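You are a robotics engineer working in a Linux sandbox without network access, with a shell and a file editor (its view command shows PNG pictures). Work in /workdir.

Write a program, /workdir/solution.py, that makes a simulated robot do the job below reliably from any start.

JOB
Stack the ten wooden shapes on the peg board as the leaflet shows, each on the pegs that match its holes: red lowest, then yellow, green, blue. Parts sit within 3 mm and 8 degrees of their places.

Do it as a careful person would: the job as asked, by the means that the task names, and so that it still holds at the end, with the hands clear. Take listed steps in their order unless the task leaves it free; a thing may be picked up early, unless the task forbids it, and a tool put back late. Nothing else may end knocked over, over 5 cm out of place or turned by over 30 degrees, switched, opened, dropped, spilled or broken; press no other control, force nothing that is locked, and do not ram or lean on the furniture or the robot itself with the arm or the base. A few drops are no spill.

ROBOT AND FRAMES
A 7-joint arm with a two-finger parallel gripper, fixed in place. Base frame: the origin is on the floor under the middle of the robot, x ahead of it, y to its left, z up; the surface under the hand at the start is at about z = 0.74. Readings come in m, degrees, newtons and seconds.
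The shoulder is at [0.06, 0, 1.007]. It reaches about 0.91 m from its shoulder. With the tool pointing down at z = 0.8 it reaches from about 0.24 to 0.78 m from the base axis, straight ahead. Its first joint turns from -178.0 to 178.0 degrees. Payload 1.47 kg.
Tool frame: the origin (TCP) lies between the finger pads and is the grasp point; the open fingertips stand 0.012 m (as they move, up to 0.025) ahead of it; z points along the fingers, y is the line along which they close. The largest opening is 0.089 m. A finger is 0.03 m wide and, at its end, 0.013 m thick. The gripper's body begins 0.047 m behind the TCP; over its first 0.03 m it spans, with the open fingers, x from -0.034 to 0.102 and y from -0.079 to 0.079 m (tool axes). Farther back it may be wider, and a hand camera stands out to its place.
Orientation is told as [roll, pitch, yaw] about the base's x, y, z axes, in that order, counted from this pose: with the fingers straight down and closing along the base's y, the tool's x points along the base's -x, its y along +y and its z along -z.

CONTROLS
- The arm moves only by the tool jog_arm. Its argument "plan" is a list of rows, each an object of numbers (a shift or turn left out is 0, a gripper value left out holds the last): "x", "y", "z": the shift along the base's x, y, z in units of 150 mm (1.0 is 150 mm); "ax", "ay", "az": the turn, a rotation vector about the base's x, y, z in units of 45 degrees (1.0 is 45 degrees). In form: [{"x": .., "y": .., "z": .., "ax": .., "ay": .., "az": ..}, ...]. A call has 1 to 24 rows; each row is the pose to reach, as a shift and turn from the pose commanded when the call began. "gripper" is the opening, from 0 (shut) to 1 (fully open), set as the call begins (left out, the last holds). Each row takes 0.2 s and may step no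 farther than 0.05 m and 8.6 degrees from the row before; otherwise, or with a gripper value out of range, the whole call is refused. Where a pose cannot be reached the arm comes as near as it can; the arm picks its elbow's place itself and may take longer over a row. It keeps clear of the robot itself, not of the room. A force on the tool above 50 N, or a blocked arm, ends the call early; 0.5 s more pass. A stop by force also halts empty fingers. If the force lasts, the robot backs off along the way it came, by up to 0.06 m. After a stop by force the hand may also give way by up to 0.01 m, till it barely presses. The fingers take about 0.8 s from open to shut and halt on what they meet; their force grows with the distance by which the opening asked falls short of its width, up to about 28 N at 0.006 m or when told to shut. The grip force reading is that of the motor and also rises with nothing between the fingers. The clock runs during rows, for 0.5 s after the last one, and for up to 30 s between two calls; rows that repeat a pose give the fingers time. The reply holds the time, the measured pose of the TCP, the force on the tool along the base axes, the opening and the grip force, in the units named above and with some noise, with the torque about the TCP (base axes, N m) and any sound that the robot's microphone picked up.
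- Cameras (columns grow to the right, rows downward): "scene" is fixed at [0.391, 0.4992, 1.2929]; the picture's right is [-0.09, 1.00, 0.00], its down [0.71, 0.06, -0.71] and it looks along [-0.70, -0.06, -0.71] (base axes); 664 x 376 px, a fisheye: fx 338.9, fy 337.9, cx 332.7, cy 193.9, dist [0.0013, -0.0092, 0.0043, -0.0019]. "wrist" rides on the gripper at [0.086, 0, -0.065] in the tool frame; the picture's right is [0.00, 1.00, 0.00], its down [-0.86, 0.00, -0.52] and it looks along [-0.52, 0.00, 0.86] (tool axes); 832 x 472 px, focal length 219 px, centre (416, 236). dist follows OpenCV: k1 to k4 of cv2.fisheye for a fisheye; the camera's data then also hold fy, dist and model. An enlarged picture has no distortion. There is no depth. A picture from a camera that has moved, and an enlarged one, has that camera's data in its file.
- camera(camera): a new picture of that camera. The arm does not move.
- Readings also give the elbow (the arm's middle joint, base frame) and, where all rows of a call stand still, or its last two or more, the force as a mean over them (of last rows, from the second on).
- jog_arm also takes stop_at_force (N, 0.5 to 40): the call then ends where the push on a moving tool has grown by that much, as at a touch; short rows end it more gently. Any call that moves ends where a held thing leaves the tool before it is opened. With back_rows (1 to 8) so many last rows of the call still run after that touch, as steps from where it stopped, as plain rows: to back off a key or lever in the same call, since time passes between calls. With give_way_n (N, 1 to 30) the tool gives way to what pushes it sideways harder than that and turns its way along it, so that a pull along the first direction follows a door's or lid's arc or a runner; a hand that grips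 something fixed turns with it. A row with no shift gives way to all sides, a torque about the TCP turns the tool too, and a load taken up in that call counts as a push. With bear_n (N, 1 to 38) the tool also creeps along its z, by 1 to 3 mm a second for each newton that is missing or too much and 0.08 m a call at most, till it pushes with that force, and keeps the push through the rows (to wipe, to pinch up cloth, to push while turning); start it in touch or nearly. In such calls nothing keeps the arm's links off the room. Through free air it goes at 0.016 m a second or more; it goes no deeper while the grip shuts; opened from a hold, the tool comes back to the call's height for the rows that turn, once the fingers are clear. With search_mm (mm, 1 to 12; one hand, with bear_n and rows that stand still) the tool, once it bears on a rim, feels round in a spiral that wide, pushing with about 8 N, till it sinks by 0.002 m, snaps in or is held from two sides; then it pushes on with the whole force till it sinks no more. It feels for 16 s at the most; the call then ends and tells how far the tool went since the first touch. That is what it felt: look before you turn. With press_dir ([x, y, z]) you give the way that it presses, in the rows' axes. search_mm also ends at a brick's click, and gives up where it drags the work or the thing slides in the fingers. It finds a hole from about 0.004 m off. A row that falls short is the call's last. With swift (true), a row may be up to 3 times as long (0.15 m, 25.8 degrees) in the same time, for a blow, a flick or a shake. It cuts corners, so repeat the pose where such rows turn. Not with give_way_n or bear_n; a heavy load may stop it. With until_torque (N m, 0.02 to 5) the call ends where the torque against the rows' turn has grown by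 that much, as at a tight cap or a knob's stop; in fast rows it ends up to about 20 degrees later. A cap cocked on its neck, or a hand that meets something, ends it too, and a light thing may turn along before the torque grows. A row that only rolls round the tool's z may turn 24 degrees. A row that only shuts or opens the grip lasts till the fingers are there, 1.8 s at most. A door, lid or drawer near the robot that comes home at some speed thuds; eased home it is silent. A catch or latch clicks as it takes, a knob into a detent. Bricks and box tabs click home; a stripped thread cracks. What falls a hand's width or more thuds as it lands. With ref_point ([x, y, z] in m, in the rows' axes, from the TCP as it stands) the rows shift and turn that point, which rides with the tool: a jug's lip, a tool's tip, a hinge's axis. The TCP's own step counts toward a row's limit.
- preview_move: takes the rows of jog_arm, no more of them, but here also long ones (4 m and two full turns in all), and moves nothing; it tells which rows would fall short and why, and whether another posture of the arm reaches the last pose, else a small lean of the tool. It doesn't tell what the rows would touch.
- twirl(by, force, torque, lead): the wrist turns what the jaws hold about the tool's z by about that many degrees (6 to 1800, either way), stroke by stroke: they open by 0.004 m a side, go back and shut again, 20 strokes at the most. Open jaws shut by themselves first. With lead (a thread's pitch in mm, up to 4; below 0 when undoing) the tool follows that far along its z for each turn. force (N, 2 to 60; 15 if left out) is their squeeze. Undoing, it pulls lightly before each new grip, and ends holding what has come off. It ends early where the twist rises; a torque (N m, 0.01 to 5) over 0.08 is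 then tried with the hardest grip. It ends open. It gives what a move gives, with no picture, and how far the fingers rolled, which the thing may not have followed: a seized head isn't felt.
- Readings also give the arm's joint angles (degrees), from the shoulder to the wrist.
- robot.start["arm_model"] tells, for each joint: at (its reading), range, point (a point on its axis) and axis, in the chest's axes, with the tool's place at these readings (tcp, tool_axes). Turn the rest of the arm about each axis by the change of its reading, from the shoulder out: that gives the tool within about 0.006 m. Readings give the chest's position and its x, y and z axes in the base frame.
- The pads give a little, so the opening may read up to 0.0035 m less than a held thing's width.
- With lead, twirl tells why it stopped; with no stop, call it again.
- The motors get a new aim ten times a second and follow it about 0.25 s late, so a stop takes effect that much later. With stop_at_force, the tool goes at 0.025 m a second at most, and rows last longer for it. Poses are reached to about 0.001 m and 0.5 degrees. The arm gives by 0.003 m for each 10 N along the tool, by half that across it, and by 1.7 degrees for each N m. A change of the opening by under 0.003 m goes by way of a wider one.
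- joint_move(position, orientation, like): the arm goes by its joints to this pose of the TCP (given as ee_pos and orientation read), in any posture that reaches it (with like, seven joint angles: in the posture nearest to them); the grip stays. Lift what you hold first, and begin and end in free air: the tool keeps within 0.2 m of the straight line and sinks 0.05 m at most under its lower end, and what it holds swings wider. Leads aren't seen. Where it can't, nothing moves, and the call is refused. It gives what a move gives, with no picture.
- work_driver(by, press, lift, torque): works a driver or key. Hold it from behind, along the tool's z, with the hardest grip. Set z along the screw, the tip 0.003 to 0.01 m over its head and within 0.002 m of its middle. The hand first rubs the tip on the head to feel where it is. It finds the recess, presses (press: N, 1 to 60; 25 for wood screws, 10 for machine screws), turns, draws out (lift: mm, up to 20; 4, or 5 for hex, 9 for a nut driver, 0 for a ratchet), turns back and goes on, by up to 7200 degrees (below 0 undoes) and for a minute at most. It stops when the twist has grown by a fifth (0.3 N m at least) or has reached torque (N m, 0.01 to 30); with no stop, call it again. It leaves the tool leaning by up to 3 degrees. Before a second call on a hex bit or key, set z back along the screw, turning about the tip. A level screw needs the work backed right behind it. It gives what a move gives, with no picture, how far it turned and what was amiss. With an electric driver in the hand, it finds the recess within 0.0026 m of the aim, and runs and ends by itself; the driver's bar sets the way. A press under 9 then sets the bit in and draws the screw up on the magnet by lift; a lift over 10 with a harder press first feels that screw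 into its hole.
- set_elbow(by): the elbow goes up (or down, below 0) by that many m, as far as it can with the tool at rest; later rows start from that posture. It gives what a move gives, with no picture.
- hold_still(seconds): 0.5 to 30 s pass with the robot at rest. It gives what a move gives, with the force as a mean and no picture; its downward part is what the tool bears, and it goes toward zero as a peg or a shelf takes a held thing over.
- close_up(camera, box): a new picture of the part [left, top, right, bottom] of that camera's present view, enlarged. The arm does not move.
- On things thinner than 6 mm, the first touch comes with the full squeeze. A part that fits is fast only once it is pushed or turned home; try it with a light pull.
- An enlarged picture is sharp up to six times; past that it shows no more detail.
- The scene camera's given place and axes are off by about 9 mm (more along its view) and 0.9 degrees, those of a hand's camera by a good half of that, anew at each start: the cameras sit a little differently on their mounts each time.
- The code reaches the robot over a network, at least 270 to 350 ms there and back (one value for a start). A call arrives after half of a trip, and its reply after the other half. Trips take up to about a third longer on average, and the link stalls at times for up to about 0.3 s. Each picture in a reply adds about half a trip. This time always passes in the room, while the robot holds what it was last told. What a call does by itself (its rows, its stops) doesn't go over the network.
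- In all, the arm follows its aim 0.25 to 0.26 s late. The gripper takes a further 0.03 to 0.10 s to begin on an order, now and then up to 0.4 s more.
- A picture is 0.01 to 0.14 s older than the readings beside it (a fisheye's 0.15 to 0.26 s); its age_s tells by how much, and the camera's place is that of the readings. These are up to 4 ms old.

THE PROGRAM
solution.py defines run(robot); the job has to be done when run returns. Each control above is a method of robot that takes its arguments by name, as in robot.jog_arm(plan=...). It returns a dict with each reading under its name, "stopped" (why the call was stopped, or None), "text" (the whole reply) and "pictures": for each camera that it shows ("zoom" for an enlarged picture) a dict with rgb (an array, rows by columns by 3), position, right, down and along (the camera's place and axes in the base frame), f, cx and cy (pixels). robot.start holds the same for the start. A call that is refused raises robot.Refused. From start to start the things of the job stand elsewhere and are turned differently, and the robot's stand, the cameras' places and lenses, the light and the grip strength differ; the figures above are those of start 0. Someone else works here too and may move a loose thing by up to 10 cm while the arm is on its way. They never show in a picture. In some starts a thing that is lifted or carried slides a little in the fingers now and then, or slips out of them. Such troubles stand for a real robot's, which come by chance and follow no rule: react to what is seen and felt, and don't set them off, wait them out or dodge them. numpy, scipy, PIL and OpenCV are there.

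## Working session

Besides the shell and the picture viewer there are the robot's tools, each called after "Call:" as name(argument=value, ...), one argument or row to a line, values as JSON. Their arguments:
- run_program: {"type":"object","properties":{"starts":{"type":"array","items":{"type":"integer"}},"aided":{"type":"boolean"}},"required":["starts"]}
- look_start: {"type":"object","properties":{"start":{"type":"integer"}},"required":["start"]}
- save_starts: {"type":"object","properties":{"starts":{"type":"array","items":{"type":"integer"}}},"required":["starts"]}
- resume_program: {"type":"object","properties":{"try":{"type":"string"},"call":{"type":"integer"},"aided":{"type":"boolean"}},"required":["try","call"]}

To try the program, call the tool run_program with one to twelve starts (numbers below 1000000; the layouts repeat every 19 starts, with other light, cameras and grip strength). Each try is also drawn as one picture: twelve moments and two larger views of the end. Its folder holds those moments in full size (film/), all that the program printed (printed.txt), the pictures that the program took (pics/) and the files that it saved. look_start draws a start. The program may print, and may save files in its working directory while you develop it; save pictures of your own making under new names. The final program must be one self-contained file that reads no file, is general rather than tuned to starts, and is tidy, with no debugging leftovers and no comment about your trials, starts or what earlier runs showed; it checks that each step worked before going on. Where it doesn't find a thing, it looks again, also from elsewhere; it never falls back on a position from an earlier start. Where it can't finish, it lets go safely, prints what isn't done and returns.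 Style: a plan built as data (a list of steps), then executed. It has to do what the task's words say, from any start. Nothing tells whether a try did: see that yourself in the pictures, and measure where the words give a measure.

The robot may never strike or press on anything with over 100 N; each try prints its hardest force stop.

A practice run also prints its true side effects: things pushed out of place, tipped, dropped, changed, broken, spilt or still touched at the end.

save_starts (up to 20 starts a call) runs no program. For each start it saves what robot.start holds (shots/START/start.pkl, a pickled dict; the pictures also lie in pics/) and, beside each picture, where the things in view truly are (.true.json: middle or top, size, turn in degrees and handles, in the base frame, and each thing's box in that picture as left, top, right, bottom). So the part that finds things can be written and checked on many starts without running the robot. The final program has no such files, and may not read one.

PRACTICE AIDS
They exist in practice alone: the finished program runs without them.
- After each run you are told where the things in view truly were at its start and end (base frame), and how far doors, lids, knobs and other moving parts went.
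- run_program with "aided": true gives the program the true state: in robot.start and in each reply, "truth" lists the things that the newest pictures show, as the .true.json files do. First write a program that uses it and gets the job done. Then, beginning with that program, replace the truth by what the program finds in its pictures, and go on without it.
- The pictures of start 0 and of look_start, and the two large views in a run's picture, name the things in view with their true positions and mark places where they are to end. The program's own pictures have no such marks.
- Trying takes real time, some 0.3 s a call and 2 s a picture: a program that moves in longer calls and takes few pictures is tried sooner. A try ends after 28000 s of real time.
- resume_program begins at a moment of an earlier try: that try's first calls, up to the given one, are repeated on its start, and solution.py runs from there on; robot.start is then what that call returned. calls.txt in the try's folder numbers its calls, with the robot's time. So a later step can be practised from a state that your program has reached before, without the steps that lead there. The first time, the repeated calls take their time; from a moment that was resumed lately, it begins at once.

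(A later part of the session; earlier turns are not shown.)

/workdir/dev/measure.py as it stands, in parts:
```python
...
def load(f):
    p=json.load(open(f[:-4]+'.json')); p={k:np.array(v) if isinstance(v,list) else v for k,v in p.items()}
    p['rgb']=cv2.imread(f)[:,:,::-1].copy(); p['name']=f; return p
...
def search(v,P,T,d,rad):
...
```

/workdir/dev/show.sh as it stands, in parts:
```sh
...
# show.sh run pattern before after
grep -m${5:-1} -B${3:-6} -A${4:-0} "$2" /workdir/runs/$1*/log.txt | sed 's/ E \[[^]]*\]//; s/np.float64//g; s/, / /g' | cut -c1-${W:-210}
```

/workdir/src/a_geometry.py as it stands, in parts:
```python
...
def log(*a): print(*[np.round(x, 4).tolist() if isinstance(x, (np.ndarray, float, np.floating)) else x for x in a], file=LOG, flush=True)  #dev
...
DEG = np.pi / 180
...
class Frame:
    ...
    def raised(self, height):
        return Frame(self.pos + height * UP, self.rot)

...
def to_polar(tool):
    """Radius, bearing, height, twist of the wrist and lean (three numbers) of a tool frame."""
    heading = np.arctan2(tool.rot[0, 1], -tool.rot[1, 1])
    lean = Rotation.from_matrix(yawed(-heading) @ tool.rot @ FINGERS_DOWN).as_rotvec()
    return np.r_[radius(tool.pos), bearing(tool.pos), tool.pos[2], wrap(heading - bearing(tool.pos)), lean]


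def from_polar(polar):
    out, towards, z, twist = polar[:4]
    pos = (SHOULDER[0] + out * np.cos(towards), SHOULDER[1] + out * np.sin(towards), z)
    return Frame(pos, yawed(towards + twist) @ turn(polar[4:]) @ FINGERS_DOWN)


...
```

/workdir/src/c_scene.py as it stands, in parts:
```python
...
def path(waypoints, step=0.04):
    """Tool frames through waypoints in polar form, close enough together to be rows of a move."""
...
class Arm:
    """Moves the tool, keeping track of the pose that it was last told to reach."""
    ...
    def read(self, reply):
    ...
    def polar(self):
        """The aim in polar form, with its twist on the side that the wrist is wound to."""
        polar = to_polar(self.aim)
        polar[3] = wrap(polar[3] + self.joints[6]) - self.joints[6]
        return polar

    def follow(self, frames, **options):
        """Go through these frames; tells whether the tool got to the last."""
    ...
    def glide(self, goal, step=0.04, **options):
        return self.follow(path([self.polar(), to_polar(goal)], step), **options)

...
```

```bash
cd /workdir && python3 - <<'E'
import re
for r in ('010_start28',):
    L=open(f'runs/{r}/log.txt').read().split('\n')
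    n=0
    for l in L:
        if l.startswith('STEP') or l.startswith('SETB') or l.startswith('FAILED'): print(l[:140])
        m=re.search(r'jog (\S+) (\d+) (\{.*?\}) (<.*?>).* J (\[.*?\]) E (\[.*?\])',l)
        if m and int(m[2])>3 and m[3]=='{}': print('   ',m[1],m[2],m[4],m[5],m[6])
E
cat runs/010_start28/printed.txt | head -30
```

```text
STEP look over the table 0.0 1
    5.7 20 <[412.0, 280.7, 980.0] [-179.6, -37.1, 38.3]> [18, -25, 24, 153, 31, 15, -22] [-0.03, -0.0, 1.29]
    8.4 4 <[483.1, 154.9, 980.2] [179.9, -37.1, 20.4]> [3, -24, 20, 153, 25, 14, -18] [-0.02, 0.02, 1.3]
    13.1 11 <[184.1, 431.2, 980.3] [-179.9, -37.2, 73.8]> [46, -27, 32, 152, 39, 16, -29] [-0.02, -0.05, 1.29]
STEP calibrate the wrist camera 13.1 5
    17.9 12 <[353.2, 341.8, 930.1] [180.0, 0.1, 149.5]> [41, -1, 9, 125, 0, 57, -100] [0.09, 0.04, 1.3]
    23.1 14 <[353.1, 342.3, 929.6] [180.0, 0.2, 49.1]> [39, -1, 11, 124, 0, 57, 0] [0.09, 0.04, 1.3]
    28.2 14 <[349.6, 343.8, 929.8] [180.0, 0.2, -50.3]> [37, -2, 13, 125, 1, 56, 100] [0.09, 0.04, 1.3]
STEP locate the board, the shapes and the leaflet 28.2 14
STEP stack the red circle 28.2 26
    53.2 7 <[262.5, 549.4, 885.1] [179.9, 0.0, -5.1]> [51, 28, 23, 95, -12, 59, 83] [0.16, 0.15, 1.24]
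    70.6 8 <[262.4, 548.1, 885.1] [180.0, 0.1, -3.6]> [51, 28, 22, 95, -12, 59, 81] [0.16, 0.15, 1.24]
    73.1 7 <[321.5, 326.5, 885.1] [180.0, -0.1, -29.8]> [36, -3, 16, 135, 1, 48, 80] [0.08, 0.03, 1.3]
    88.7 7 <[321.5, 328.6, 885.9] [-179.9, -0.1, -29.7]> [35, -3, 16, 135, 1, 48, 80] [0.08, 0.03, 1.3]
STEP stack the red oblong 88.7 33
    92.3 10 <[407.3, 359.3, 885.3] [179.8, 0.3, 39.9]> [31, 12, 16, 117, -4, 52, 9] [0.15, 0.07, 1.29]
    107.1 9 <[407.4, 359.7, 885.2] [179.8, 0.3, 39.7]> [30, 12, 16, 117, -4, 52, 10] [0.15, 0.07, 1.28]
    110.4 12 <[377.7, 270.9, 884.9] [180.0, 0.3, -44.3]> [29, -4, 11, 135, 1, 48, 84] [0.08, 0.03, 1.3]
    125.9 7 <[379.4, 270.2, 886.4] [180.0, -0.1, -45.2]> [28, -4, 12, 135, 1, 48, 85] [0.08, 0.03, 1.3]
STEP stack the red triangle 125.9 35
    131.4 19 <[559.4, 336.2, 884.5] [-179.9, -0.1, 91.2]> [20, 31, 18, 90, -10, 61, -51] [0.24, 0.08, 1.23]
    146.5 8 <[559.6, 335.9, 885.8] [-180.0, -0.1, 91.2]> [20, 31, 18, 90, -10, 61, -51] [0.24, 0.08, 1.23]
    148.6 6 <[442.0, 216.9, 885.1] [179.9, -0.3, 135.2]> [5, 0, 25, 131, 0, 49, -106] [0.11, 0.02, 1.3]
    164.2 7 <[442.7, 217.4, 885.1] [-179.9, 0.2, 135.1]> [5, 1, 25, 131, -1, 49, -105] [0.11, 0.03, 1.3]
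STEP stack the red square 164.2 37
    169.3 16 <[364.4, 432.4, 885.3] [-179.9, -0.2, 15.9]> [33, 17, 24, 110, -9, 54, 45] [0.16, 0.09, 1.27]
    183.8 8 <[365.1, 431.5, 885.2] [180.0, -0.2, 15.8]> [33, 17, 23, 111, -9, 54, 45] [0.16, 0.09, 1.27]
    186.6 9 <[500.6, 149.6, 885.8] [-179.8, -0.2, -44.8]> [14, 5, 5, 126, -1, 49, 64] [0.14, 0.02, 1.3]
    202.1 7 <[499.9, 150.0, 885.4] [180.0, 0.1, -44.8]> [14, 5, 5, 125, 0, 50, 64] [0.13, 0.02, 1.3]
STEP stack the yellow oblong 202.1 39
    207.5 19 <[373.5, 695.4, 885.7] [-179.9, -20.1, 29.1]> [59, 58, 22, 49, -36, 62, 53] [0.18, 0.25, 1.12]
    220.8 8 <[373.3, 696.4, 885.7] [-179.8, -20.2, 29.0]> [60, 58, 20, 49, -34, 62, 53] [0.18, 0.25, 1.12]
    226.8 16 <[327.3, 585.0, 884.6] [-179.9, -20.3, -0.9]> [53, 36, 24, 86, -39, 60, 93] [0.17, 0.18, 1.21]
    243.1 8 <[325.9, 585.4, 885.0] [179.9, -19.7, -0.8]> [54, 36, 23, 86, -38, 60, 92] [0.17, 0.18, 1.22]
    246.7 13 <[320.2, 585.4, 884.6] [-180.0, 0.2, 89.4]> [37, 46, 45, 75, -33, 71, -6] [0.23, 0.17, 1.18]
    261.4 9 <[319.9, 585.2, 885.4] [179.9, 0.2, 89.6]> [37, 46, 44, 75, -32, 71, -7] [0.23, 0.17, 1.18]
    265.0 10 <[378.7, 271.4, 886.6] [-179.9, 0.3, 135.2]> [-60, 15, 103, 134, -20, 51, -79] [0.14, -0.03, 1.3]
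    269.0 12 <[338.4, 353.3, 990.2] [179.9, 0.2, 51.9]> [-68, 8, 123, 118, -8, 67, 6] [0.11, 0.0, 1.3]
SETBACK yellow oblong it found no way there; nothing moved
    272.8 13 <[378.6, 270.7, 885.3] [179.8, 0.3, -44.5]> [-83, 6, 124, 135, -6, 49, 89] [0.11, 0.01, 1.3]
    276.2 13 <[339.7, 352.7, 990.5] [180.0, 0.1, 51.8]> [-68, 9, 123, 118, -8, 67, 6] [0.11, 0.0, 1.3]
SETBACK yellow oblong it found no way there; nothing moved
    280.0 13 <[378.0, 271.5, 884.4] [179.8, 0.3, -44.6]> [-84, 6, 125, 135, -6, 49, 89] [0.1, 0.0, 1.3]
    283.4 13 <[338.6, 353.2, 990.2] [180.0, 0.2, 51.7]> [-69, 8, 124, 118, -8, 67, 6] [0.1, 0.0, 1.3]
SETBACK yellow oblong it found no way there; nothing moved
    287.2 13 <[377.2, 271.5, 884.4] [179.8, 0.4, -44.5]> [-84, 6, 124, 135, -6, 49, 89] [0.1, 0.0, 1.3]
    290.7 13 <[339.5, 353.5, 991.5] [179.9, 0.2, 51.7]> [-69, 8, 123, 118, -8, 67, 6] [0.1, 0.0, 1.3]
SETBACK yellow oblong it found no way there; nothing moved
    294.4 13 <[378.4, 271.3, 886.1] [180.0, 0.4, -44.6]> [-84, 6, 124, 135, -6, 49, 90] [0.11, 0.0, 1.3]
    298.0 13 <[337.9, 353.8, 990.6] [179.9, 0.6, 51.6]> [-69, 8, 124, 118, -7, 68, 6] [0.1, 0.01, 1.3]
SETBACK yellow oblong it found no way there; nothing moved
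    301.8 13 <[377.9, 271.4, 884.6] [179.8, 0.3, -44.9]> [-81, 6, 122, 135, -6, 49, 90] [0.1, 0.0, 1.3]
    305.2 13 <[338.3, 352.5, 990.5] [179.9, 0.2, 51.7]> [-68, 9, 123, 118, -8, 67, 6] [0.11, 0.0, 1.3]
SETBACK yellow oblong it found no way there; nothing moved
FAILED stack the yellow oblong (every attempt failed)
    310.2 4 <[442.4, 381.8, 886.3] [180.0, 0.1, 45.0]> [-89, -28, 127, 106, 26, 59, -18] [0.1, 0.16, 1.25]
    311.8 4 <[338.5, 353.9, 990.4] [179.8, 0.2, 51.8]> [-64, 9, 120, 118, -9, 67, 7] [0.11, 0.0, 1.3]
yellow oblong: it found no way there; nothing moved
yellow oblong: it found no way there; nothing moved
yellow oblong: it found no way there; nothing moved
yellow oblong: it found no way there; nothing moved
yellow oblong: it found no way there; nothing moved
yellow oblong: it found no way there; nothing moved
Traceback (most recent call last):
  File "solution.py", line 1306, in run
    step.action(job, *step.arguments)
    ~~~~~~~~~~~^^^^^^^^^^^^^^^^^^^^^^
  File "solution.py", line 1264, in stack
    raise Setback('every attempt failed')
<run_path>.Setback: every attempt failed

During handling of the above exception, another exception occurred:

Traceback (most recent call last):
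  File "solution.py", line 1310, in run
    job.clear_hand()
    ~~~~~~~~~~~~~~^^
  File "solution.py", line 1281, in clear_hand
    self.set_down()
    ~~~~~~~~~~~~~^^
  File "solution.py", line 1156, in set_down
    self.hover(scene.free_spot(self.held, arm.aim))
    ~~~~~~~~~~^^^^^^^^^^^^^^^^^^^^^^^^^^^^^^^^^^^^^
```

```bash
cd /workdir && python3 - <<'E'
import pickle,glob
s=pickle.load(open(sorted(glob.glob('shots/*/start.pkl'))[0],'rb'))
print(s['arm_model'])
E
```

```text
{'at': [66.95, 4.67, 0.0, 91.27, 0.0, 84.06, -113.04], 'range': [[-175.0, 175.0], [-116.0, 118.0], [-175.0, 175.0], [-3.0, 181.0], [-175.0, 175.0], [-95.0, 178.0], [-175.0, 175.0]], 'point': [[0.06, 0.0, 0.0], [0.06, 0.0, 0.0], [0.0693, 0.022, 0.292], [0.0898, 0.0701, 0.2878], [0.2264, 0.3909, 0.3294], [0.2264, 0.3909, 0.3294], [0.2562, 0.4609, 0.2324]], 'axis': [[0.0, 0.0, 1.0], [-0.9201, 0.3916, 0.0], [0.0319, 0.0749, 0.9967], [-0.9201, 0.3916, 0.0], [0.3895, 0.9152, -0.1035], [-0.9201, 0.3916, -0.0001], [0.0001, 0.0, -1.0]], 'slides': [False, False, False, False, False, False, False], 'tcp': [0.2562, 0.4609, 0.0826], 'tool_axes': [[-1.0, 0.0002, -0.0001], [0.0002, 1.0, 0.0], [0.0001, 0.0, -1.0]]}
```

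```bash
cd /workdir && grep -h -A2 "   elbow \[" runs/0{07,08,09,10}*/log.txt | sed 's/np.float64//g' | cut -c1-260 | head -40; python3 - <<'E'
import re
for r in ('010_start22',):
    L=open(f'runs/{r}/log.txt').read().split('\n')
    n=0
    for l in L:
        if l.startswith('STEP') or l.startswith('SETB') or l.startswith('FAILED'): print(l[:140])
        m=re.search(r'jog (\S+) (\d+) (\{.*?\}) (<.*?>).* J (\[.*?\]) E (\[.*?\])',l)
        if m and int(m[2])>3 and m[3]=='{}' and n<45: print('   ',m[1],m[2],m[4],m[5],m[6]); n+=1
E
```

```text
   elbow [0.2888, 0.0496, 1.1907]
   elbow now [0.1571, 0.0712, 1.2784] <[282.5, 401.4, 939.0] [-179.9, -19.9, 61.0]>
  board wood board <[315.2, 460.9, 740.5] [0.0, -0.0, -48.5]> s=0.75 [1.0, 0.75] moved <[0.0, -0.3, -0.0] [-0.0, -0.0, 0.1]>
--
   elbow [0.0092, -0.1842, 1.2374]
   elbow now [-0.0453, -0.0925, 1.2714] <[419.2, 168.4, 980.9] [179.9, -36.8, 25.3]>
  see ['ro 0.94 0.492,0.312', 'rt 0.85 0.618,0.227', 'yo 0.90 0.328,0.642', 'ys 0.95 0.431,0.478', 'gs 0.95 0.455,0.069', 'gt 0.98 0.574,0.125', 'bs 0.89 0.404,0.157']
--
   elbow [0.0091, -0.1834, 1.2354]
   elbow now [-0.0467, -0.0834, 1.2706] <[421.5, 166.6, 979.9] [-179.7, -37.2, 24.8]>
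  see ['ro 0.91 0.492,0.312', 'rt 0.98 0.618,0.227', 'yo 0.96 0.328,0.642', 'ys 0.92 0.430,0.478', 'gs 0.98 0.455,0.069', 'gt 1.00 0.574,0.125', 'bs 0.91 0.404,0.158']
--
   elbow [0.041, -0.164, 1.2545]
   elbow now [0.0106, -0.0813, 1.2875] <[494.0, 113.6, 978.9] [179.5, -36.9, 15.3]>
  see ['ys 0.98 0.621,0.025', 'yt 1.00 0.549,0.555', 'gt 1.00 0.513,-0.229']
--
   elbow [0.0604, 0.2545, 1.1617]
   elbow now [0.1241, 0.227, 1.1945] <[485.2, 478.0, 886.1] [180.0, -45.0, -29.7]>
  held red square <[489.0, 476.9, 854.4] [1.4, 0.6, -29.5]> s=0.78 [0.86, 0.62] in hand <[-19.7, -0.9, 25.1] [-178.3, -45.6, -0.3]> change [-1.7857, -0.732, 0.0168] 1.6
--
   elbow [-0.0144, -0.1715, 1.2378]
   elbow now [0.0285, -0.0267, 1.303] <[393.1, -135.7, 882.9] [-179.9, 0.1, 32.7]>
  see ['gs 0.89 0.393,-0.136']
--
   elbow [0.2172, -0.0136, 1.2594]
   elbow now [0.134, 0.0091, 1.294] <[197.8, 425.2, 976.8] [-179.6, -14.9, 162.0]>
  see ['yo 0.89 0.257,0.807', 'rs 0.87 0.185,0.707', 'yt 0.84 0.372,0.680', 'bs 0.82 0.483,0.416']
--
   elbow [0.2506, -0.0319, 1.234]
   elbow now [0.1503, 0.0356, 1.2886] <[353.4, 342.2, 980.0] [179.9, -15.1, -160.5]>
  see ['yo 0.90 0.257,0.807', 'bs 0.85 0.484,0.416', 'gt 0.84 0.541,0.114', 'yt 0.83 0.371,0.679']
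--
   elbow [-0.0717, 0.1765, 1.2076]
   elbow now [0.0248, 0.0724, 1.2962] <[351.6, 343.2, 980.6] [180.0, -15.0, -40.6]>
  see ['rt 0.89 0.589,0.301', 'bs 0.88 0.484,0.416', 'gs 0.84 0.518,0.521']
--
   elbow [0.2867, -0.0074, 1.2012]
   elbow now [0.2424, 0.062, 1.2347] <[535.7, 426.5, 884.8] [179.8, -39.1, 97.6]>
  held yellow oblong <[535.8, 427.7, 852.8] [-0.5, 2.8, 97.6]> s=0.87 [0.94, 0.72] in hand <[-19.2, 0.2, 25.6] [179.8, -41.9, -0.2]> change [-1.4193, 0.11, 1.1044] 3.0
--
STEP look over the table 0.0 1
    5.1 16 <[238.1, 414.0, 979.8] [-179.6, -37.0, 66.6]> [52, -24, 17, 153, 23, 14, -17] [0.0, -0.05, 1.29]
    9.1 8 <[458.2, 204.8, 976.5] [-179.9, -37.0, 27.1]> [20, -24, 9, 155, 12, 12, -9] [-0.01, -0.01, 1.3]
    13.7 12 <[80.8, 449.2, 982.5] [179.9, -37.1, 87.4]> [68, -25, 22, 153, 28, 15, -20] [0.01, -0.07, 1.29]
STEP calibrate the wrist camera 13.7 6
    18.8 12 <[268.3, 400.0, 930.1] [-180.0, -0.2, 162.4]> [67, -1, -5, 125, 0, 56, -100] [0.08, 0.04, 1.3]
    23.6 14 <[268.1, 398.8, 931.2] [180.0, -0.1, 62.3]> [63, -2, -1, 125, 0, 56, 0] [0.08, 0.04, 1.3]
    28.6 14 <[268.8, 399.3, 930.7] [-179.9, -0.1, -37.7]> [60, -1, 2, 125, 0, 56, 100] [0.08, 0.04, 1.3]
STEP locate the board, the shapes and the leaflet 28.6 15
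STEP stack the red circle 28.6 27
    56.2 18 <[111.4, 635.3, 883.9] [179.9, 0.0, 90.6]> [69, 39, 23, 78, -16, 66, 4] [0.12, 0.22, 1.2]
    73.3 8 <[113.1, 636.8, 886.8] [179.9, 0.0, 99.4]> [68, 40, 25, 77, -17, 67, -5] [0.12, 0.22, 1.2]
    75.7 6 <[123.9, 446.3, 884.8] [-180.0, 0.0, 142.6]> [44, 3, 38, 128, -3, 49, -59] [0.08, 0.06, 1.3]
    80.4 12 <[265.4, 399.6, 980.8] [179.9, -37.2, 63.0]> [36, -26, 31, 152, 38, 16, -28] [-0.03, -0.03, 1.29]
    85.0 7 <[460.9, 208.6, 979.7] [179.9, -37.2, 28.2]> [10, -24, 21, 153, 27, 14, -21] [-0.02, 0.01, 1.29]
    90.3 12 <[79.5, 450.1, 980.5] [180.0, -37.1, 87.1]> [55, -28, 36, 152, 43, 18, -31] [-0.02, -0.06, 1.29]
    96.2 13 <[81.1, 449.1, 980.4] [180.0, -15.0, 177.4]> [63, -3, 17, 119, 17, 67, -105] [0.06, 0.03, 1.3]
    99.9 5 <[266.5, 399.4, 976.9] [-179.9, -15.2, -147.3]> [51, 7, 8, 106, 6, 81, -155] [0.11, 0.07, 1.29]
    104.9 10 <[124.8, 444.5, 885.6] [179.9, -0.2, 142.6]> [62, 2, 20, 129, -1, 49, -60] [0.07, 0.06, 1.3]
    109.4 12 <[266.4, 399.8, 980.1] [-179.6, -37.3, 62.6]> [46, -25, 20, 154, 27, 14, -20] [-0.01, -0.04, 1.3]
    113.7 7 <[460.1, 210.1, 979.7] [-179.9, -37.1, 27.8]> [17, -24, 13, 154, 17, 13, -12] [-0.01, -0.01, 1.3]
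    119.6 12 <[78.8, 450.8, 979.9] [179.8, -37.0, 87.4]> [65, -25, 26, 153, 31, 15, -22] [0.0, -0.06, 1.29]
    125.2 13 <[82.9, 449.4, 981.0] [-179.9, -15.2, 177.1]> [77, -3, 3, 119, 16, 67, -104] [0.06, 0.04, 1.3]
    129.7 5 <[263.9, 401.0, 979.6] [-179.9, -14.9, -147.2]> [64, 6, -5, 105, 7, 82, -155] [0.1, 0.08, 1.29]
    135.2 10 <[127.0, 444.0, 884.1] [179.8, -0.2, 142.9]> [74, 2, 7, 129, 0, 49, -61] [0.07, 0.07, 1.3]
    139.7 12 <[264.9, 398.9, 981.7] [179.9, -37.3, 62.8]> [56, -24, 8, 154, 10, 12, -7] [0.01, -0.06, 1.29]
    145.0 7 <[459.8, 208.9, 981.5] [-179.9, -36.8, 27.8]> [27, -24, 1, 154, 2, 13, -2] [0.0, -0.03, 1.3]
    151.0 12 <[81.7, 451.1, 980.4] [179.8, -36.9, 87.6]> [75, -24, 14, 154, 17, 13, -13] [0.03, -0.07, 1.3]
    156.7 13 <[80.8, 450.5, 979.7] [-179.9, -14.8, 177.2]> [98, -3, -17, 119, 15, 67, -103] [0.07, 0.04, 1.3]
    161.3 5 <[264.2, 399.6, 976.9] [-179.9, -14.7, -147.4]> [82, 7, -24, 106, 9, 81, -157] [0.09, 0.08, 1.29]
SETBACK red circle the board is not where it was seen
    166.9 10 <[126.6, 444.4, 884.4] [179.6, -0.3, 142.9]> [92, 2, -11, 129, 1, 48, -62] [0.07, 0.06, 1.3]
    171.3 12 <[265.3, 399.7, 981.5] [-179.7, -37.3, 62.6]> [62, -24, 1, 155, 2, 12, -2] [0.03, -0.06, 1.3]
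    176.5 7 <[462.9, 211.7, 979.1] [179.6, -37.0, 28.0]> [33, -22, -6, 154, -9, 12, 6] [0.01, -0.04, 1.3]
    182.5 12 <[80.5, 447.2, 980.3] [179.8, -37.1, 87.4]> [82, -24, 7, 155, 8, 12, -6] [0.04, -0.07, 1.3]
    188.4 13 <[80.4, 451.0, 980.4] [-179.7, -15.2, 177.3]> [110, -3, -29, 118, 15, 67, -103] [0.07, 0.04, 1.3]
    192.2 5 <[264.9, 401.0, 981.2] [-179.9, -14.9, -147.3]> [101, 9, -44, 105, 12, 83, -160] [0.08, 0.09, 1.29]
    197.1 10 <[126.6, 445.4, 884.5] [179.8, -0.6, 142.7]> [112, 2, -30, 129, 2, 48, -63] [0.07, 0.06, 1.3]
    201.6 12 <[265.3, 399.1, 979.6] [179.9, -37.2, 63.0]> [73, -24, -13, 154, -16, 12, 12] [0.05, -0.08, 1.3]
    207.0 7 <[455.6, 211.0, 980.6] [180.0, -37.3, 27.8]> [45, -25, -20, 154, -26, 14, 20] [0.02, -0.07, 1.29]
    212.2 12 <[81.0, 451.7, 978.6] [179.8, -37.1, 87.6]> [93, -23, -7, 154, -9, 12, 6] [0.07, -0.07, 1.3]
    218.6 13 <[80.8, 448.8, 980.0] [-179.9, -15.1, 177.2]> [144, -7, -62, 119, 10, 66, -99] [0.09, 0.03, 1.3]
    222.0 5 <[265.3, 401.5, 977.9] [179.8, -15.0, -146.9]> [121, 16, -68, 105, 20, 84, -166] [0.05, 0.11, 1.28]
    226.8 10 <[127.1, 443.7, 885.6] [179.7, -0.6, 142.7]> [148, 4, -68, 129, 6, 49, -66] [0.05, 0.06, 1.3]
    231.3 12 <[265.2, 398.2, 981.6] [-179.7, -37.0, 62.6]> [87, -26, -28, 153, -34, 16, 24] [0.08, -0.09, 1.29]
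    236.6 7 <[458.6, 208.7, 977.6] [-179.7, -36.9, 27.9]> [60, -27, -37, 152, -43, 17, 31] [0.04, -0.1, 1.28]
    242.4 12 <[84.7, 449.4, 982.6] [180.0, -36.9, 87.2]> [107, -25, -23, 153, -27, 15, 20] [0.1, -0.07, 1.29]
    248.2 13 <[80.5, 450.4, 980.2] [180.0, -15.1, 177.2]> [171, -31, -79, 119, -16, 67, -78] [0.21, 0.03, 1.26]
    253.5 5 <[265.8, 399.9, 979.4] [-180.0, -14.7, -147.1]> [122, 16, -70, 105, 20, 84, -166] [0.05, 0.11, 1.29]
SETBACK red circle the board is not where it was seen
    258.6 10 <[126.0, 445.4, 886.3] [-180.0, -0.4, 142.8]> [149, 6, -68, 129, 8, 49, -67] [0.04, 0.07, 1.3]
SETBACK red circle it found no way there; nothing moved
SETBACK red circle it found no way there; nothing moved
SETBACK red circle it found no way there; nothing moved
SETBACK red circle it found no way there; nothing moved
SETBACK red circle it found no way there; nothing moved
FAILED stack the red circle (every attempt failed)
STEP stack the red oblong 372.6 109
STEP stack the red triangle 424.8 111
STEP stack the red square 462.6 112
STEP stack the yellow oblong 544.9 118
STEP stack the yellow triangle 583.1 120
STEP stack the yellow square 671.9 126
STEP stack the green triangle 705.8 128
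STEP stack the green square 739.5 130
STEP stack the blue square 772.3 132
STEP check the stacks 806.6 133
```

```bash
cd /workdir && grep -n "26[0-9]\.[0-9]\|27[0-3]\.[0-9]" runs/010_start28/calls.txt | cut -c1-220 | head -30; head -5 runs/010_start28/calls.txt | cut -c1-200; grep -l joint_move runs/*/calls.txt
```

```text
120:120 261.4 s jog_arm
121:121 265.0 s jog_arm
122:122 269.0 s jog_arm
123:123 272.8 s jog_arm
1 5.7 s jog_arm
2 6.0 s camera
3 8.4 s jog_arm
4 8.8 s camera
5 13.1 s jog_arm
runs/003_start4/calls.txt
runs/010_start22/calls.txt
runs/010_start26/calls.txt
runs/010_start30/calls.txt
```

```bash
cd /workdir && grep -B3 -A2 "untangle" runs/010_start{22,26,30}/log.txt | sed 's/np.float64//g' | cut -c1-330
```

```text
runs/010_start22/log.txt-   jog 467.0 14 {} <[224.4, 786.0, 889.4] [179.6, -32.7, 47.5]> err [4.7, -0.2, 4.4] 0.6 F [1.6, -0.6, 1.5] w 0.0648 J [96, 61, -29, 53, 6, 43, 36] E [0.06, 0.28, 1.11]  
runs/010_start22/log.txt-   jog 470.2 11 {} <[249.8, 404.8, 984.8] [-179.9, -0.3, 63.9]> err [-9.6, 1.4, -5.2] 0.4 F [0.1, -0.5, -1.0] w 0.0648 J [91, -6, -25, 120, -3, 65, 3] E [0.08, 0.02, 1.3]  
runs/010_start22/log.txt-   jog 471.4 1 {} <[250.8, 404.7, 989.9] [-179.9, -0.2, 63.8]> err [1.0, -0.1, -0.1] 0.1 F [0.3, -0.2, -0.7] w 0.0648 J [91, -6, -25, 119, -3, 66, 3] E [0.08, 0.02, 1.31]  
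runs/010_start22/log.txt:   untangle <[259.4, 403.4, 990.0] [180.0, 0.0, 63.7]> <[258.9, 402.9, 989.6] [-179.9, -0.2, 63.8]> [71.0, -4.8, -7.1, 118.5, -0.6, 66.1, 0.4] None
runs/010_start22/log.txt-   jog 476.4 11 {} <[219.2, 786.8, 885.9] [-180.0, -32.7, 47.5]> err [-0.5, 0.6, 0.9] 0.3 F [-0.6, 0.3, 0.4] w 0.0648 J [87, 58, -10, 53, -15, 43, 45] E [0.08, 0.28, 1.11]  
runs/010_start22/log.txt-  see ['rs 0.89 0.219,0.788']
--
runs/010_start26/log.txt-   jog 94.0 8 {} <[498.7, 19.4, 885.6] [-179.9, -26.6, -90.2]> err [0.3, -0.7, 0.7] 0.0 F [0.1, -0.2, 0.2] w 0.0636 J [69, 9, -57, 127, -22, 56, 117] E [0.13, 0.05, 1.3]  
runs/010_start26/log.txt-   jog 100.3 13 {} <[499.9, 23.5, 885.0] [-179.9, 0.2, 0.1]> err [1.1, -0.1, 0.1] 0.4 F [-0.5, -0.7, -0.7] w 0.0636 J [98, -10, -94, 130, -13, 50, 13] E [0.12, -0.05, 1.3]  
runs/010_start26/log.txt-   jog 102.1 4 {} <[489.0, 134.5, 993.3] [179.7, 0.0, 17.5]> err [-0.5, 0.3, 3.4] 0.3 F [-0.3, -0.8, 0.0] w 0.0636 J [91, -14, -68, 118, -15, 68, 12] E [0.11, -0.05, 1.3]  
runs/010_start26/log.txt:   untangle <[489.5, 134.2, 989.9] [180.0, 0.0, 17.4]> <[489.2, 134.5, 990.4] [-179.9, 0.1, 17.3]> [30.2, -4.6, -12.5, 118.1, -1.0, 66.5, 0.9] None
runs/010_start26/log.txt-   jog 106.3 4 {} <[498.3, 21.9, 882.8] [179.9, -0.1, -0.2]> err [-0.5, -1.7, -2.1] 0.1 F [0.9, -0.1, 0.0] w 0.0636 J [22, 1, -19, 131, 0, 48, 3] E [0.12, 0.0, 1.3]  
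runs/010_start26/log.txt-  see ['rc 0.95 0.499,0.024', 'yo 0.91 0.562,0.204', 'ro 0.90 0.516,-0.245', 'gt 0.88 0.495,-0.146', 'bs 0.88 0.569,0.108', 'gs 0.86 0.395,-0.004']
--
runs/010_start30/log.txt-  see ['yo 0.88 0.353,0.569', 'ys 0.86 0.550,0.446', 'yt 0.86 0.217,0.702', 'bs 0.85 0.404,0.381', 'rs 0.85 -0.016,0.603', 'gs 0.84 0.492,0.302', 'gt 0.84 0.686,0.329']
runs/010_start30/log.txt-   jog 180.3 15 {} <[-15.9, 603.4, 886.1] [-179.8, 0.0, -32.8]> err [0.6, 0.8, 1.6] 0.3 F [-0.5, 0.9, -0.2] w 0.0633 J [-42, -46, 122, 86, 41, 71, 107] E [-0.08, 0.18, 1.19]  
runs/010_start30/log.txt-   jog 183.9 13 {} <[334.0, 355.0, 988.4] [-179.7, -0.1, 53.0]> err [-1.2, -1.0, -1.1] 0.8 F [-0.9, 0.7, 0.1] w 0.0633 J [-54, 15, 112, 118, -15, 68, 11] E [0.13, -0.01, 1.29]  
runs/010_start30/log.txt:   untangle <[335.2, 356.0, 989.5] [180.0, 0.0, 52.3]> <[335.3, 356.2, 989.6] [179.9, 0.2, 52.3]> [45.9, -4.3, 6.3, 118.0, 0.4, 66.6, -0.3] None
runs/010_start30/log.txt-   jog 191.3 13 {} <[-13.4, 602.6, 887.6] [-179.8, -0.3, -33.2]> err [3.1, 0.0, 3.1] 0.4 F [-0.1, -0.7, 0.7] w 0.0633 J [87, 31, 12, 88, -8, 61, 135] E [0.06, 0.2, 1.23]  
runs/010_start30/log.txt-  see ['rs 0.87 -0.016,0.602']
```

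```bash
cd /workdir && cp solution.py dev/solution_010.py && cat src/a_geometry.py src/b_vision.py src/c_scene.py > solution.py && cat >> solution.py <<'E'

def run(robot):
    arm = Arm(robot)
    def show(w): print(w, arm.tool, np.round(arm.joints / DEG), np.round(arm.elbow, 3), arm.reply['t'], arm.opening)
    show('start')
    def jm(goal, like):
        angles = Rotation.from_matrix(goal.rot @ np.diag([-1.0, 1.0, -1.0])).as_euler('xyz', degrees=True)
        try:
            arm.read(robot.joint_move(position=goal.pos.tolist(), orientation=angles.tolist(), like=list(map(float, like))))
            arm.aim = arm.tool
            show('jm ok')
        except robot.Refused as e:
            print('refused', e)
    j = arm.joints / DEG
    jm(arm.tool, j)
    jm(arm.tool.raised(0.02), j)
    jm(arm.tool, j + [15, 0, -15, 0, 0, 0, 0])
    for by in (0.15, 0.15, -0.02, 0.1):
        r = robot.set_elbow(by=by); arm.read(r); arm.aim = arm.tool; show(f'elbow {by}')
    print(r['text'][-300:])
    p = arm.polar(); p[0] = 0.55; p[2] = 0.93
    arm.follow(path([arm.polar(), p])); show('out')
    for by in (0.15, 0.15, 0.15):
        r = robot.set_elbow(by=by); arm.read(r); arm.aim = arm.tool; show(f'elbow {by}')
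    p[0] = 0.3
    arm.follow(path([arm.polar(), p])); show('in')
    for by in (0.15, 0.15, 0.15):
        r = robot.set_elbow(by=by); arm.read(r); arm.aim = arm.tool; show(f'elbow {by}')
E
```

```text
(no output)
```

Call:
resume_program(
  try="010_start28",
  call=122,
)

```text
start 28: the program ran to its end; ended at 286 s after 15 calls; force stops 0; side effects: shape yellow oblong is still touched; picture: runs/011_start28/film.png
truly, at the start (base frame, m): peg board middle [0.412, 0.239, 0.788], turned -45.0 degrees; wooden circle middle [0.263, 0.549, 0.748], turned -135.0 degrees; wooden oblong middle [0.408, 0.36, 0.748], turned -141.0 degrees; wooden oblong middle [0.369, 0.694, 0.748], turned 119.0 degrees; wooden triangle middle [0.56, 0.336, 0.748], turned -88.0 degrees; wooden triangle middle [0.122, 0.607, 0.748], turned -144.0 degrees; wooden triangle middle [0.647, 0.092, 0.748], turned 74.0 degrees; wooden square middle [0.366, 0.432, 0.748], turned 16.0 degrees; wooden square middle [0.49, 0.535, 0.748], turned 165.0 degrees; wooden square middle [0.693, 0.221, 0.748], turned 34.0 degrees; wooden square middle [0.231, 0.398, 0.748], turned 39.0 degrees; shape stacker leaflet middle [0.669, 0.591, 0.873], turned -47.0 degrees
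truly, at the end (base frame, m): peg board middle [0.412, 0.239, 0.788], turned -45.0 degrees; wooden circle middle [0.322, 0.327, 0.771], turned -162.0 degrees; wooden oblong middle [0.379, 0.271, 0.771], turned 135.0 degrees; wooden oblong middle [0.245, 0.234, 0.912], turned 52.0 degrees; wooden triangle middle [0.443, 0.217, 0.771], turned -45.0 degrees; wooden triangle middle [0.122, 0.607, 0.748], turned -144.0 degrees; wooden triangle middle [0.647, 0.092, 0.748], turned 74.0 degrees; wooden square middle [0.5, 0.149, 0.771], turned -45.0 degrees; wooden square middle [0.49, 0.535, 0.748], turned 165.0 degrees; wooden square middle [0.693, 0.221, 0.748], turned 34.0 degrees; wooden square middle [0.231, 0.398, 0.748], turned 39.0 degrees
start <[338.3, 353.5, 991.0] [179.8, 0.2, 52.0]> [-67.   9. 122. 118.  -8.  67.   6.] [1.090e-01 1.000e-03 1.301e+00] 265.8 0.0559
jm ok <[338.5, 353.4, 990.5] [179.8, 0.2, 51.7]> [-64.  10. 119. 118.  -9.  67.   7.] [1.090e-01 1.000e-03 1.301e+00] 267.0 0.0559
jm ok <[338.3, 353.4, 1009.8] [179.8, 0.2, 51.8]> [-64.  11. 120. 115. -10.  71.   8.] [ 0.111 -0.009  1.297] 268.1 0.0559
jm ok <[338.5, 353.3, 1009.5] [179.8, 0.1, 51.7]> [-57.  14. 114. 115. -13.  71.  11.] [ 0.124 -0.012  1.298] 269.2 0.0559
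elbow 0.15 <[338.3, 353.5, 1009.5] [179.8, 0.2, 51.8]> [-78.   8. 132. 115.  -6.  70.   5.] [0.099 0.005 1.304] 270.7 0.0559
elbow 0.15 <[338.3, 353.5, 1009.6] [179.8, 0.2, 51.8]> [-78.   8. 132. 115.  -6.  70.   5.] [0.099 0.005 1.304] 271.8 0.0559
elbow -0.02 <[337.9, 353.4, 1009.6] [179.8, 0.2, 51.8]> [-45.  23. 107. 114. -23.  74.  18.] [ 0.166 -0.034  1.281] 273.4 0.0559
elbow 0.1 <[338.1, 353.2, 1009.8] [179.8, 0.2, 51.7]> [-60.  12. 117. 115. -12.  71.  10.] [ 0.12  -0.008  1.297] 274.7 0.0559
1, 0.03, 0.02]
grip_width: 0.0559
finger_force: 24.5
joint angles: [-59.9, 12.2, 116.7, 115.2, -11.7, 70.9, 9.5]
elbow: [0.1205, -0.0084, 1.2972]
out of reach, approached as far as the arm can: row 1
chest position: [0.0001, 0.0, 1.007]
chest axes: [[1.0, 0.0, 0.0], [0.0, 1.0, 0.0], [0.0, 0.0, 1.0]]
out <[400.4, 433.5, 930.6] [179.8, 0.1, 51.8]> [-79. -30. 120. 100.  27.  67. -18.] [0.072 0.176 1.25 ] 276.3 0.0559
elbow 0.15 <[400.3, 433.1, 930.2] [179.8, 0.1, 51.8]> [-94. -22. 140. 101.  15.  63. -10.] [0.101 0.144 1.265] 277.7 0.0559
elbow 0.15 <[400.4, 433.0, 930.2] [179.8, 0.1, 51.8]> [-112.  -18.  162.  101.    6.   62.   -4.] [0.128 0.123 1.272] 279.2 0.0559
elbow 0.15 <[400.4, 433.0, 930.1] [179.8, 0.2, 51.8]> [-112.  -18.  161.  101.    6.   62.   -4.] [0.128 0.123 1.272] 280.3 0.0559
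in <[244.7, 233.8, 929.7] [179.8, 0.2, 51.8]> [-99.  36. 153. 152. -18.  62.  15.] [ 0.064 -0.135  1.272] 282.7 0.0559
elbow 0.15 <[245.0, 234.0, 929.6] [179.8, 0.2, 51.8]> [-109.   34.  162.  152.  -11.   61.   10.] [ 0.035 -0.119  1.279] 283.9 0.0559
elbow 0.15 <[245.0, 234.1, 929.9] [179.8, 0.1, 51.8]> [-109.   34.  162.  152.  -11.   61.   10.] [ 0.034 -0.119  1.279] 285.1 0.0559
elbow 0.15 <[245.0, 234.1, 929.8] [179.8, 0.2, 51.8]> [-109.   34.  162.  152.  -11.   61.   10.] [ 0.034 -0.119  1.279] 286.2 0.0559
```

```bash
cd /workdir && cat src/a_geometry.py src/b_vision.py src/c_scene.py > solution.py && cat >> solution.py <<'E'

def run(robot):
    arm = Arm(robot)
    np.set_printoptions(suppress=True)
    def show(w): print(w, arm.tool, np.round(arm.joints / DEG), np.round(arm.elbow, 3), arm.reply['t'], arm.opening)
    show('start')
    def jm(goal, like):
        angles = Rotation.from_matrix(goal.rot @ np.diag([-1.0, 1.0, -1.0])).as_euler('xyz', degrees=True)
        try:
            arm.read(robot.joint_move(position=goal.pos.tolist(), orientation=angles.tolist(), like=list(map(float, like))))
            arm.aim = arm.tool
            show(f'jm ok {np.round(like)}')
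            return True
        except robot.Refused as e:
            print('refused', np.round(like), e)
    b = 52
    home = arm.tool
    def wind(j3):
        for j in np.arange(0, j3 + np.sign(j3), 30 * np.sign(j3))[1:]:
            jm(home, [b - j, 10, j, 118, 0, 67, 0])
    jm(home, [b, -10, 0, 120, 0, 70, 0]) or jm(home, [b, -4.5, 0, 118, 0, 66.5, 0]) or jm(home, [b - 60, -6, 60, 118, 0, 66.5, 0]) or jm(home, [b - 90, 0, 90, 118, 0, 66.5, 0])
    p = to_polar(home); p[0] = 0.475
    home = from_polar(p)
    arm.glide(home); show('out')
    for _ in range(5):
        j = arm.joints / DEG
        step = np.clip(-j[2], -40, 40)
        jm(home, [j[0] - step, 0, j[2] + step, j[3], 0, j[5], 0])
    # flip the wrist and back
    jm(home, [b, 0, 0, 118, 170, -66, 170])
    jm(home, [b, 0, 0, 118, 0, 66, 0])
    wind(-150)
    jm(home, [b, 0, 0, 118, 0, 66, 0])
E
```

```text
(no output)
```

Call:
resume_program(
  try="010_start28",
  call=122,
)

```text
start 28: the program ran to its end; ended at 299 s after 18 calls; force stops 0; side effects: shape yellow oblong is still touched; picture: runs/012_start28/film.png
truly, at the start (base frame, m): peg board middle [0.412, 0.239, 0.788], turned -45.0 degrees; wooden circle middle [0.263, 0.549, 0.748], turned -135.0 degrees; wooden oblong middle [0.408, 0.36, 0.748], turned -141.0 degrees; wooden oblong middle [0.369, 0.694, 0.748], turned 119.0 degrees; wooden triangle middle [0.56, 0.336, 0.748], turned -88.0 degrees; wooden triangle middle [0.122, 0.607, 0.748], turned -144.0 degrees; wooden triangle middle [0.647, 0.092, 0.748], turned 74.0 degrees; wooden square middle [0.366, 0.432, 0.748], turned 16.0 degrees; wooden square middle [0.49, 0.535, 0.748], turned 165.0 degrees; wooden square middle [0.693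, 0.221, 0.748], turned 34.0 degrees; wooden square middle [0.231, 0.398, 0.748], turned 39.0 degrees; shape stacker leaflet middle [0.669, 0.591, 0.873], turned -47.0 degrees
truly, at the end (base frame, m): peg board middle [0.412, 0.239, 0.788], turned -45.0 degrees; wooden circle middle [0.322, 0.327, 0.771], turned -162.0 degrees; wooden oblong middle [0.379, 0.271, 0.771], turned 135.0 degrees; wooden oblong middle [0.354, 0.374, 0.973], turned 52.0 degrees; wooden triangle middle [0.443, 0.217, 0.771], turned -45.0 degrees; wooden triangle middle [0.122, 0.607, 0.748], turned -144.0 degrees; wooden triangle middle [0.647, 0.092, 0.748], turned 74.0 degrees; wooden square middle [0.5, 0.149, 0.771], turned -45.0 degrees; wooden square middle [0.49, 0.535, 0.748], turned 165.0 degrees; wooden square middle [0.693, 0.221, 0.748], turned 34.0 degrees; wooden square middle [0.231, 0.398, 0.748], turned 39.0 degrees; shape stacker leaflet middle [0.669, 0.591, 0.873], turned -47.0 degrees
   0  70   0] it found no way there; nothing moved
refused [ 52.  -4.   0. 118.   0.  66.   0.] it found no way there; nothing moved
refused [ -8.  -6.  60. 118.   0.  66.   0.] it found no way there; nothing moved
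jm ok [-38.   0.  90. 118.   0.  66.   0.] <[338.7, 353.5, 991.0] [179.8, 0.1, 52.1]> [-54.  14. 111. 118. -14.  68.  11.] [ 0.132 -0.014  1.296] 268.1 0.0559
out <[355.2, 373.1, 990.9] [179.9, 0.4, 51.7]> [-53.  -3. 104. 112.   3.  68.  -2.] [0.084 0.053 1.298] 269.2 0.0559
jm ok [-13.   0.  64. 112.   0.  68.   0.] <[352.9, 372.8, 991.1] [179.8, -0.0, 52.1]> [-35.   2.  88. 113.  -2.  67.   1.] [0.097 0.038 1.302] 271.2 0.0559
jm ok [  5.   0.  48. 113.   0.  67.   0.] <[353.9, 373.0, 991.2] [179.8, -0.0, 52.1]> [-20.   1.  72. 113.  -1.  67.   0.] [0.095 0.041 1.302] 273.0 0.0559
jm ok [ 20.   0.  32. 113.   0.  67.   0.] <[353.9, 373.1, 990.4] [179.8, -0.0, 52.1]> [-20.   1.  72. 113.  -1.  67.   0.] [0.095 0.041 1.302] 274.8 0.0559
jm ok [ 20.   0.  32. 113.   0.  67.   0.] <[353.9, 373.1, 990.3] [179.8, -0.0, 52.1]> [-20.   1.  72. 113.  -1.  67.   0.] [0.095 0.041 1.302] 276.7 0.0559
jm ok [ 20.   0.  32. 113.   0.  67.   0.] <[353.9, 373.1, 990.3] [179.8, -0.0, 52.1]> [-20.   1.  72. 113.  -1.  67.   0.] [0.095 0.041 1.302] 278.5 0.0559
jm ok [ 52   0   0 118 170 -66 170] <[353.8, 372.9, 990.4] [179.8, -0.0, 52.1]> [ -5.   0.  57. 113.  -0.  67.   0.] [0.094 0.039 1.297] 281.0 0.0559
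jm ok [ 52   0   0 118   0  66   0] <[353.9, 372.9, 990.4] [179.8, -0.0, 52.1]> [ -5.   0.  57. 113.  -0.  67.   0.] [0.094 0.039 1.297] 283.1 0.0559
jm ok [ 82  10 -30 118   0  67   0] <[353.9, 372.9, 990.4] [179.8, -0.0, 52.1]> [ -5.   0.  57. 113.  -0.  67.   0.] [0.094 0.039 1.297] 285.8 0.0559
jm ok [112  10 -60 118   0  67   0] <[353.8, 373.1, 991.4] [180.0, 0.4, 52.1]> [ 17.   1.  35. 112.  -0.  68.   0.] [0.098 0.041 1.3  ] 289.0 0.0559
jm ok [142  10 -90 118   0  67   0] <[353.7, 373.5, 991.2] [179.5, 0.4, 52.0]> [130.   2. -78. 112.   2.  68.  -2.] [0.087 0.049 1.299] 292.3 0.0559
jm ok [ 172   10 -120  118    0   67    0] <[353.3, 373.1, 991.3] [180.0, 0.0, 52.0]> [144.  -2. -92. 113.  -2.  67.   2.] [0.101 0.038 1.301] 294.1 0.0559
jm ok [ 202   10 -150  118    0   67    0] <[353.7, 373.4, 991.2] [180.0, 0.3, 52.0]> [ 162.   -1. -110.  112.   -1.   67.    1.] [0.097 0.041 1.3  ] 295.6 0.0559
jm ok [ 52   0   0 118   0  66   0] <[353.5, 373.5, 990.6] [179.9, -0.2, 52.0]> [ 164.   -0. -112.  113.   -0.   67.    0.] [0.092 0.039 1.3  ] 298.8 0.0559
```

```bash
cd /workdir && grep -h "  board \|find board" runs/010_start22/log.txt | head -40 | cut -c1-200; echo; grep -h "  board " runs/010_start*/log.txt | grep -o "\[[0-9.]*, [0-9.]*\] moved" | tr -d '[],' | awk '{print $1,$2}' | sort -k2 -n | awk '{printf "%s/%s ", $1,$2}'
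```

```text
  find board wood board <[225.1, 368.8, 740.0] [-0.0, -0.0, -37.3]> s=0.86 [0.94, 0.86]
  board wood board <[226.0, 368.6, 740.0] [-0.0, -0.0, -37.3]> s=0.33 [1.0, 0.33] moved <[0.8, 0.4, -0.0] [-0.0, -0.0, -0.0]>
  board wood board <[226.0, 368.6, 740.0] [-0.0, -0.0, -37.3]> s=0.33 [1.0, 0.33] moved <[0.8, 0.4, -0.0] [-0.0, -0.0, -0.0]>
  find board wood board <[565.2, 633.2, 740.0] [0.0, 0.0, -49.6]> s=0.16 [0.16, 0.26]
  find board wood board <[482.6, 262.3, 740.0] [-0.0, -0.0, 94.1]> s=0.09 [0.09, 0.27]
  find board wood board <[604.4, 623.5, 740.0] [-0.0, 0.0, 127.1]> s=0.14 [0.14, 0.27]
  find board wood board <[226.7, 368.3, 740.0] [0.0, -0.0, -37.1]> s=0.17 [1.0, 0.17]
  find board wood board <[225.5, 368.7, 740.0] [0.0, -0.0, -37.3]> s=0.77 [0.99, 0.77]
  board wood board <[225.7, 368.5, 740.0] [0.0, -0.0, -37.2]> s=0.43 [1.0, 0.43] moved <[0.3, -0.1, -0.0] [-0.0, -0.0, 0.1]>
  board wood board <[225.7, 368.5, 740.0] [0.0, -0.0, -37.2]> s=0.43 [1.0, 0.43] moved <[0.3, -0.1, -0.0] [-0.0, -0.0, 0.1]>
  find board wood board <[565.1, 633.1, 740.0] [0.0, 0.0, -49.5]> s=0.20 [0.2, 0.23]
  find board wood board <[203.4, 468.8, 740.0] [0.0, 0.0, 172.9]> s=0.16 [0.16, 0.2]
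  find board wood board <[605.1, 623.1, 740.0] [0.0, 0.0, -52.9]> s=0.13 [0.13, 0.27]
  find board wood board <[226.5, 368.3, 740.0] [-0.0, -0.0, -37.1]> s=0.20 [1.0, 0.2]
  find board wood board <[225.6, 368.7, 740.0] [0.0, -0.0, -37.3]> s=0.72 [0.99, 0.72]
  board wood board <[225.6, 368.5, 740.0] [0.0, -0.0, -37.3]> s=0.41 [1.0, 0.41] moved <[0.1, -0.1, -0.0] [0.0, -0.0, -0.0]>
  board wood board <[225.6, 368.5, 740.0] [0.0, -0.0, -37.3]> s=0.41 [1.0, 0.41] moved <[0.1, -0.2, -0.0] [-0.0, -0.0, -0.0]>
  find board wood board <[565.0, 632.8, 740.0] [-0.0, -0.0, 130.5]> s=0.19 [0.19, 0.36]
  find board wood board <[544.6, 688.9, 740.0] [-0.0, 0.0, 141.0]> s=0.10 [0.1, 0.24]
  find board wood board <[604.7, 622.9, 740.0] [0.0, 0.0, -52.7]> s=0.15 [0.15, 0.29]
  find board wood board <[-74.8, 472.5, 740.0] [-0.0, -0.0, 135.0]> s=0.38 [0.5, 0.38]
  find board wood board <[225.6, 368.5, 740.0] [0.0, -0.0, -37.2]> s=0.76 [0.98, 0.76]
  board wood board <[225.8, 368.4, 740.0] [0.0, -0.0, -37.2]> s=0.33 [1.0, 0.33] moved <[0.2, 0.0, -0.0] [-0.0, -0.0, 0.0]>
  board wood board <[225.8, 368.4, 740.0] [0.0, -0.0, -37.2]> s=0.33 [1.0, 0.33] moved <[0.2, 0.0, -0.0] [-0.0, -0.0, 0.0]>
  find board wood board <[565.3, 632.9, 740.0] [-0.0, -0.0, 130.4]> s=0.18 [0.18, 0.41]
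  find board wood board <[206.2, 467.9, 740.0] [0.0, 0.0, 172.5]> s=0.13 [0.13, 0.18]
  find board wood board <[605.4, 625.0, 740.0] [0.0, -0.0, 127.0]> s=0.11 [0.11, 0.29]
  find board wood board <[226.5, 368.3, 740.0] [0.0, -0.0, -37.2]> s=0.17 [1.0, 0.17]
  find board wood board <[225.6, 368.7, 740.0] [0.0, -0.0, -37.3]> s=0.75 [0.99, 0.75]
  board wood board <[225.8, 368.4, 740.0] [0.0, -0.0, -37.3]> s=0.43 [1.0, 0.43] moved <[0.4, -0.1, -0.0] [-0.0, -0.0, 0.0]>
  board wood board <[225.8, 368.4, 740.0] [0.0, -0.0, -37.2]> s=0.43 [1.0, 0.43] moved <[0.4, -0.1, -0.0] [-0.0, -0.0, 0.0]>
  find board wood board <[564.2, 633.1, 740.0] [-0.0, -0.0, 130.9]> s=0.19 [0.19, 0.37]
  find board wood board <[546.0, 691.1, 740.0] [0.0, 0.0, -38.6]> s=0.13 [0.13, 0.19]
  find board wood board <[605.4, 624.0, 740.0] [-0.0, -0.0, 126.6]> s=0.12 [0.12, 0.28]
  find board wood board <[-72.7, 470.5, 740.0] [0.0, -0.0, 135.0]> s=0.36 [0.5, 0.36]
  find board wood board <[225.3, 368.8, 740.0] [0.0, -0.0, -37.2]> s=0.73 [0.99, 0.73]
  board wood board <[225.7, 368.6, 740.0] [0.0, -0.0, -37.3]> s=0.38 [1.0, 0.38] moved <[0.5, 0.1, -0.0] [0.0, -0.0, -0.0]>
  board wood board <[225.8, 368.6, 740.0] [0.0, -0.0, -37.3]> s=0.38 [1.0, 0.38] moved <[0.5, 0.2, -0.0] [0.0, -0.0, -0.0]>
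  find board wood board <[564.3, 633.4, 740.0] [-0.0, 0.0, 130.6]> s=0.18 [0.18, 0.34]
  find board wood board <[204.2, 468.9, 740.0] [-0.0, -0.0, 173.0]> s=0.12 [0.12, 0.2]

1.0/0.3 1.0/0.3 1.0/0.33 1.0/0.33 1.0/0.33 1.0/0.33 1.0/0.38 1.0/0.38 1.0/0.38 1.0/0.38 1.0/0.41 1.0/0.41 1.0/0.43 1.0/0.43 1.0/0.43 1.0/0.43 0.82/0.45 1.0/0.45 0.83/0.57 1.0/0.57 1.0/0.6 1.0/0.6 1.0/0.61 0.81/0.67 0.99/0.67 0.99/0.67 1.0/0.67 1.0/0.7 0.87/0.71 0.95/0.72 0.99/0.73 1.0/0.73 0.93/0.75 1.0/0.75 0.96/0.76 0.99/0.77 1.0/0.77 1.0/0.77 0.81/0.78 0.88/0.78 0.99/0.78 1.0/0.78 0.56/0.8 0.68/0.8 0.93/0.8 0.99/0.8 1.0/0.8 0.9/0.81 1.0/0.81 1.0/0.81 1.0/0.81 0.63/0.82 0.91/0.82 0.99/0.82 1.0/0.82 0.8/0.83 0.82/0.83 0.83/0.83 0.86/0.83 0.87/0.83 0.88/0.83 0.99/0.83 0.63/0.84 0.8/0.84 0.87/0.84 0.91/0.84 1.0/0.84 1.0/0.84 0.75/0.85 0.85/0.85 0.9/0.85 0.98/0.85 1.0/0.85 1.0/0.85 1.0/0.85 1.0/0.85 0.97/0.86 0.98/0.86 0.99/0.86 1.0/0.86 1.0/0.86 1.0/0.86 0.78/0.87 0.81/0.87 0.84/0.87 0.84/0.87 0.87/0.87 0.88/0.87 0.93/0.87 0.95/0.87 0.98/0.87 1.0/0.87 0.7/0.88 0.79/0.88 0.8/0.88 0.83/0.88 0.94/0.88 0.95/0.88 0.97/0.88 0.78/0.89 0.79/0.89 0.97/0.89 0.99/0.89 1.0/0.89 1.0/0.89 1.0/0.89 1.0/0.89 1.0/0.89 1.0/0.89 1.0/0.89 0.78/0.9 0.89/0.9 0.93/0.9 0.95/0.9 0.96/0.9 0.97/0.9 0.97/0.9 0.78/0.91 0.79/0.91 0.86/0.91 0.87/0.91 0.92/0.91 0.95/0.91 0.96/0.91 0.96/0.91 0.98/0.91 0.98/0.91 0.99/0.91 1.0/0.91 1.0/0.91 1.0/0.91 1.0/0.91 1.0/0.91 0.79/0.92 0.94/0.92 0.95/0.92 0.99/0.92 0.77/0.93 0.9/0.93 0.94/0.93 0.97/0.93 0.99/0.93 0.38/0.94 0.86/0.94 0.94/0.94 0.96/0.94 1.0/0.94 0.91/0.95 0.91/0.95 0.98/0.95 0.99/0.95 0.99/0.95 1.0/0.95 1.0/0.95 1.0/0.95 1.0/0.95 0.89/0.96 0.92/0.96 0.65/0.97 0.68/0.97 0.73/0.97 0.97/0.97 0.98/0.97 1.0/0.97 1.0/0.97 0.76/0.98 0.95/0.98 1.0/0.98 0.7/0.99 1.0/0.99 0.86/1.0 0.94/1.0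 0.99/1.0 
```

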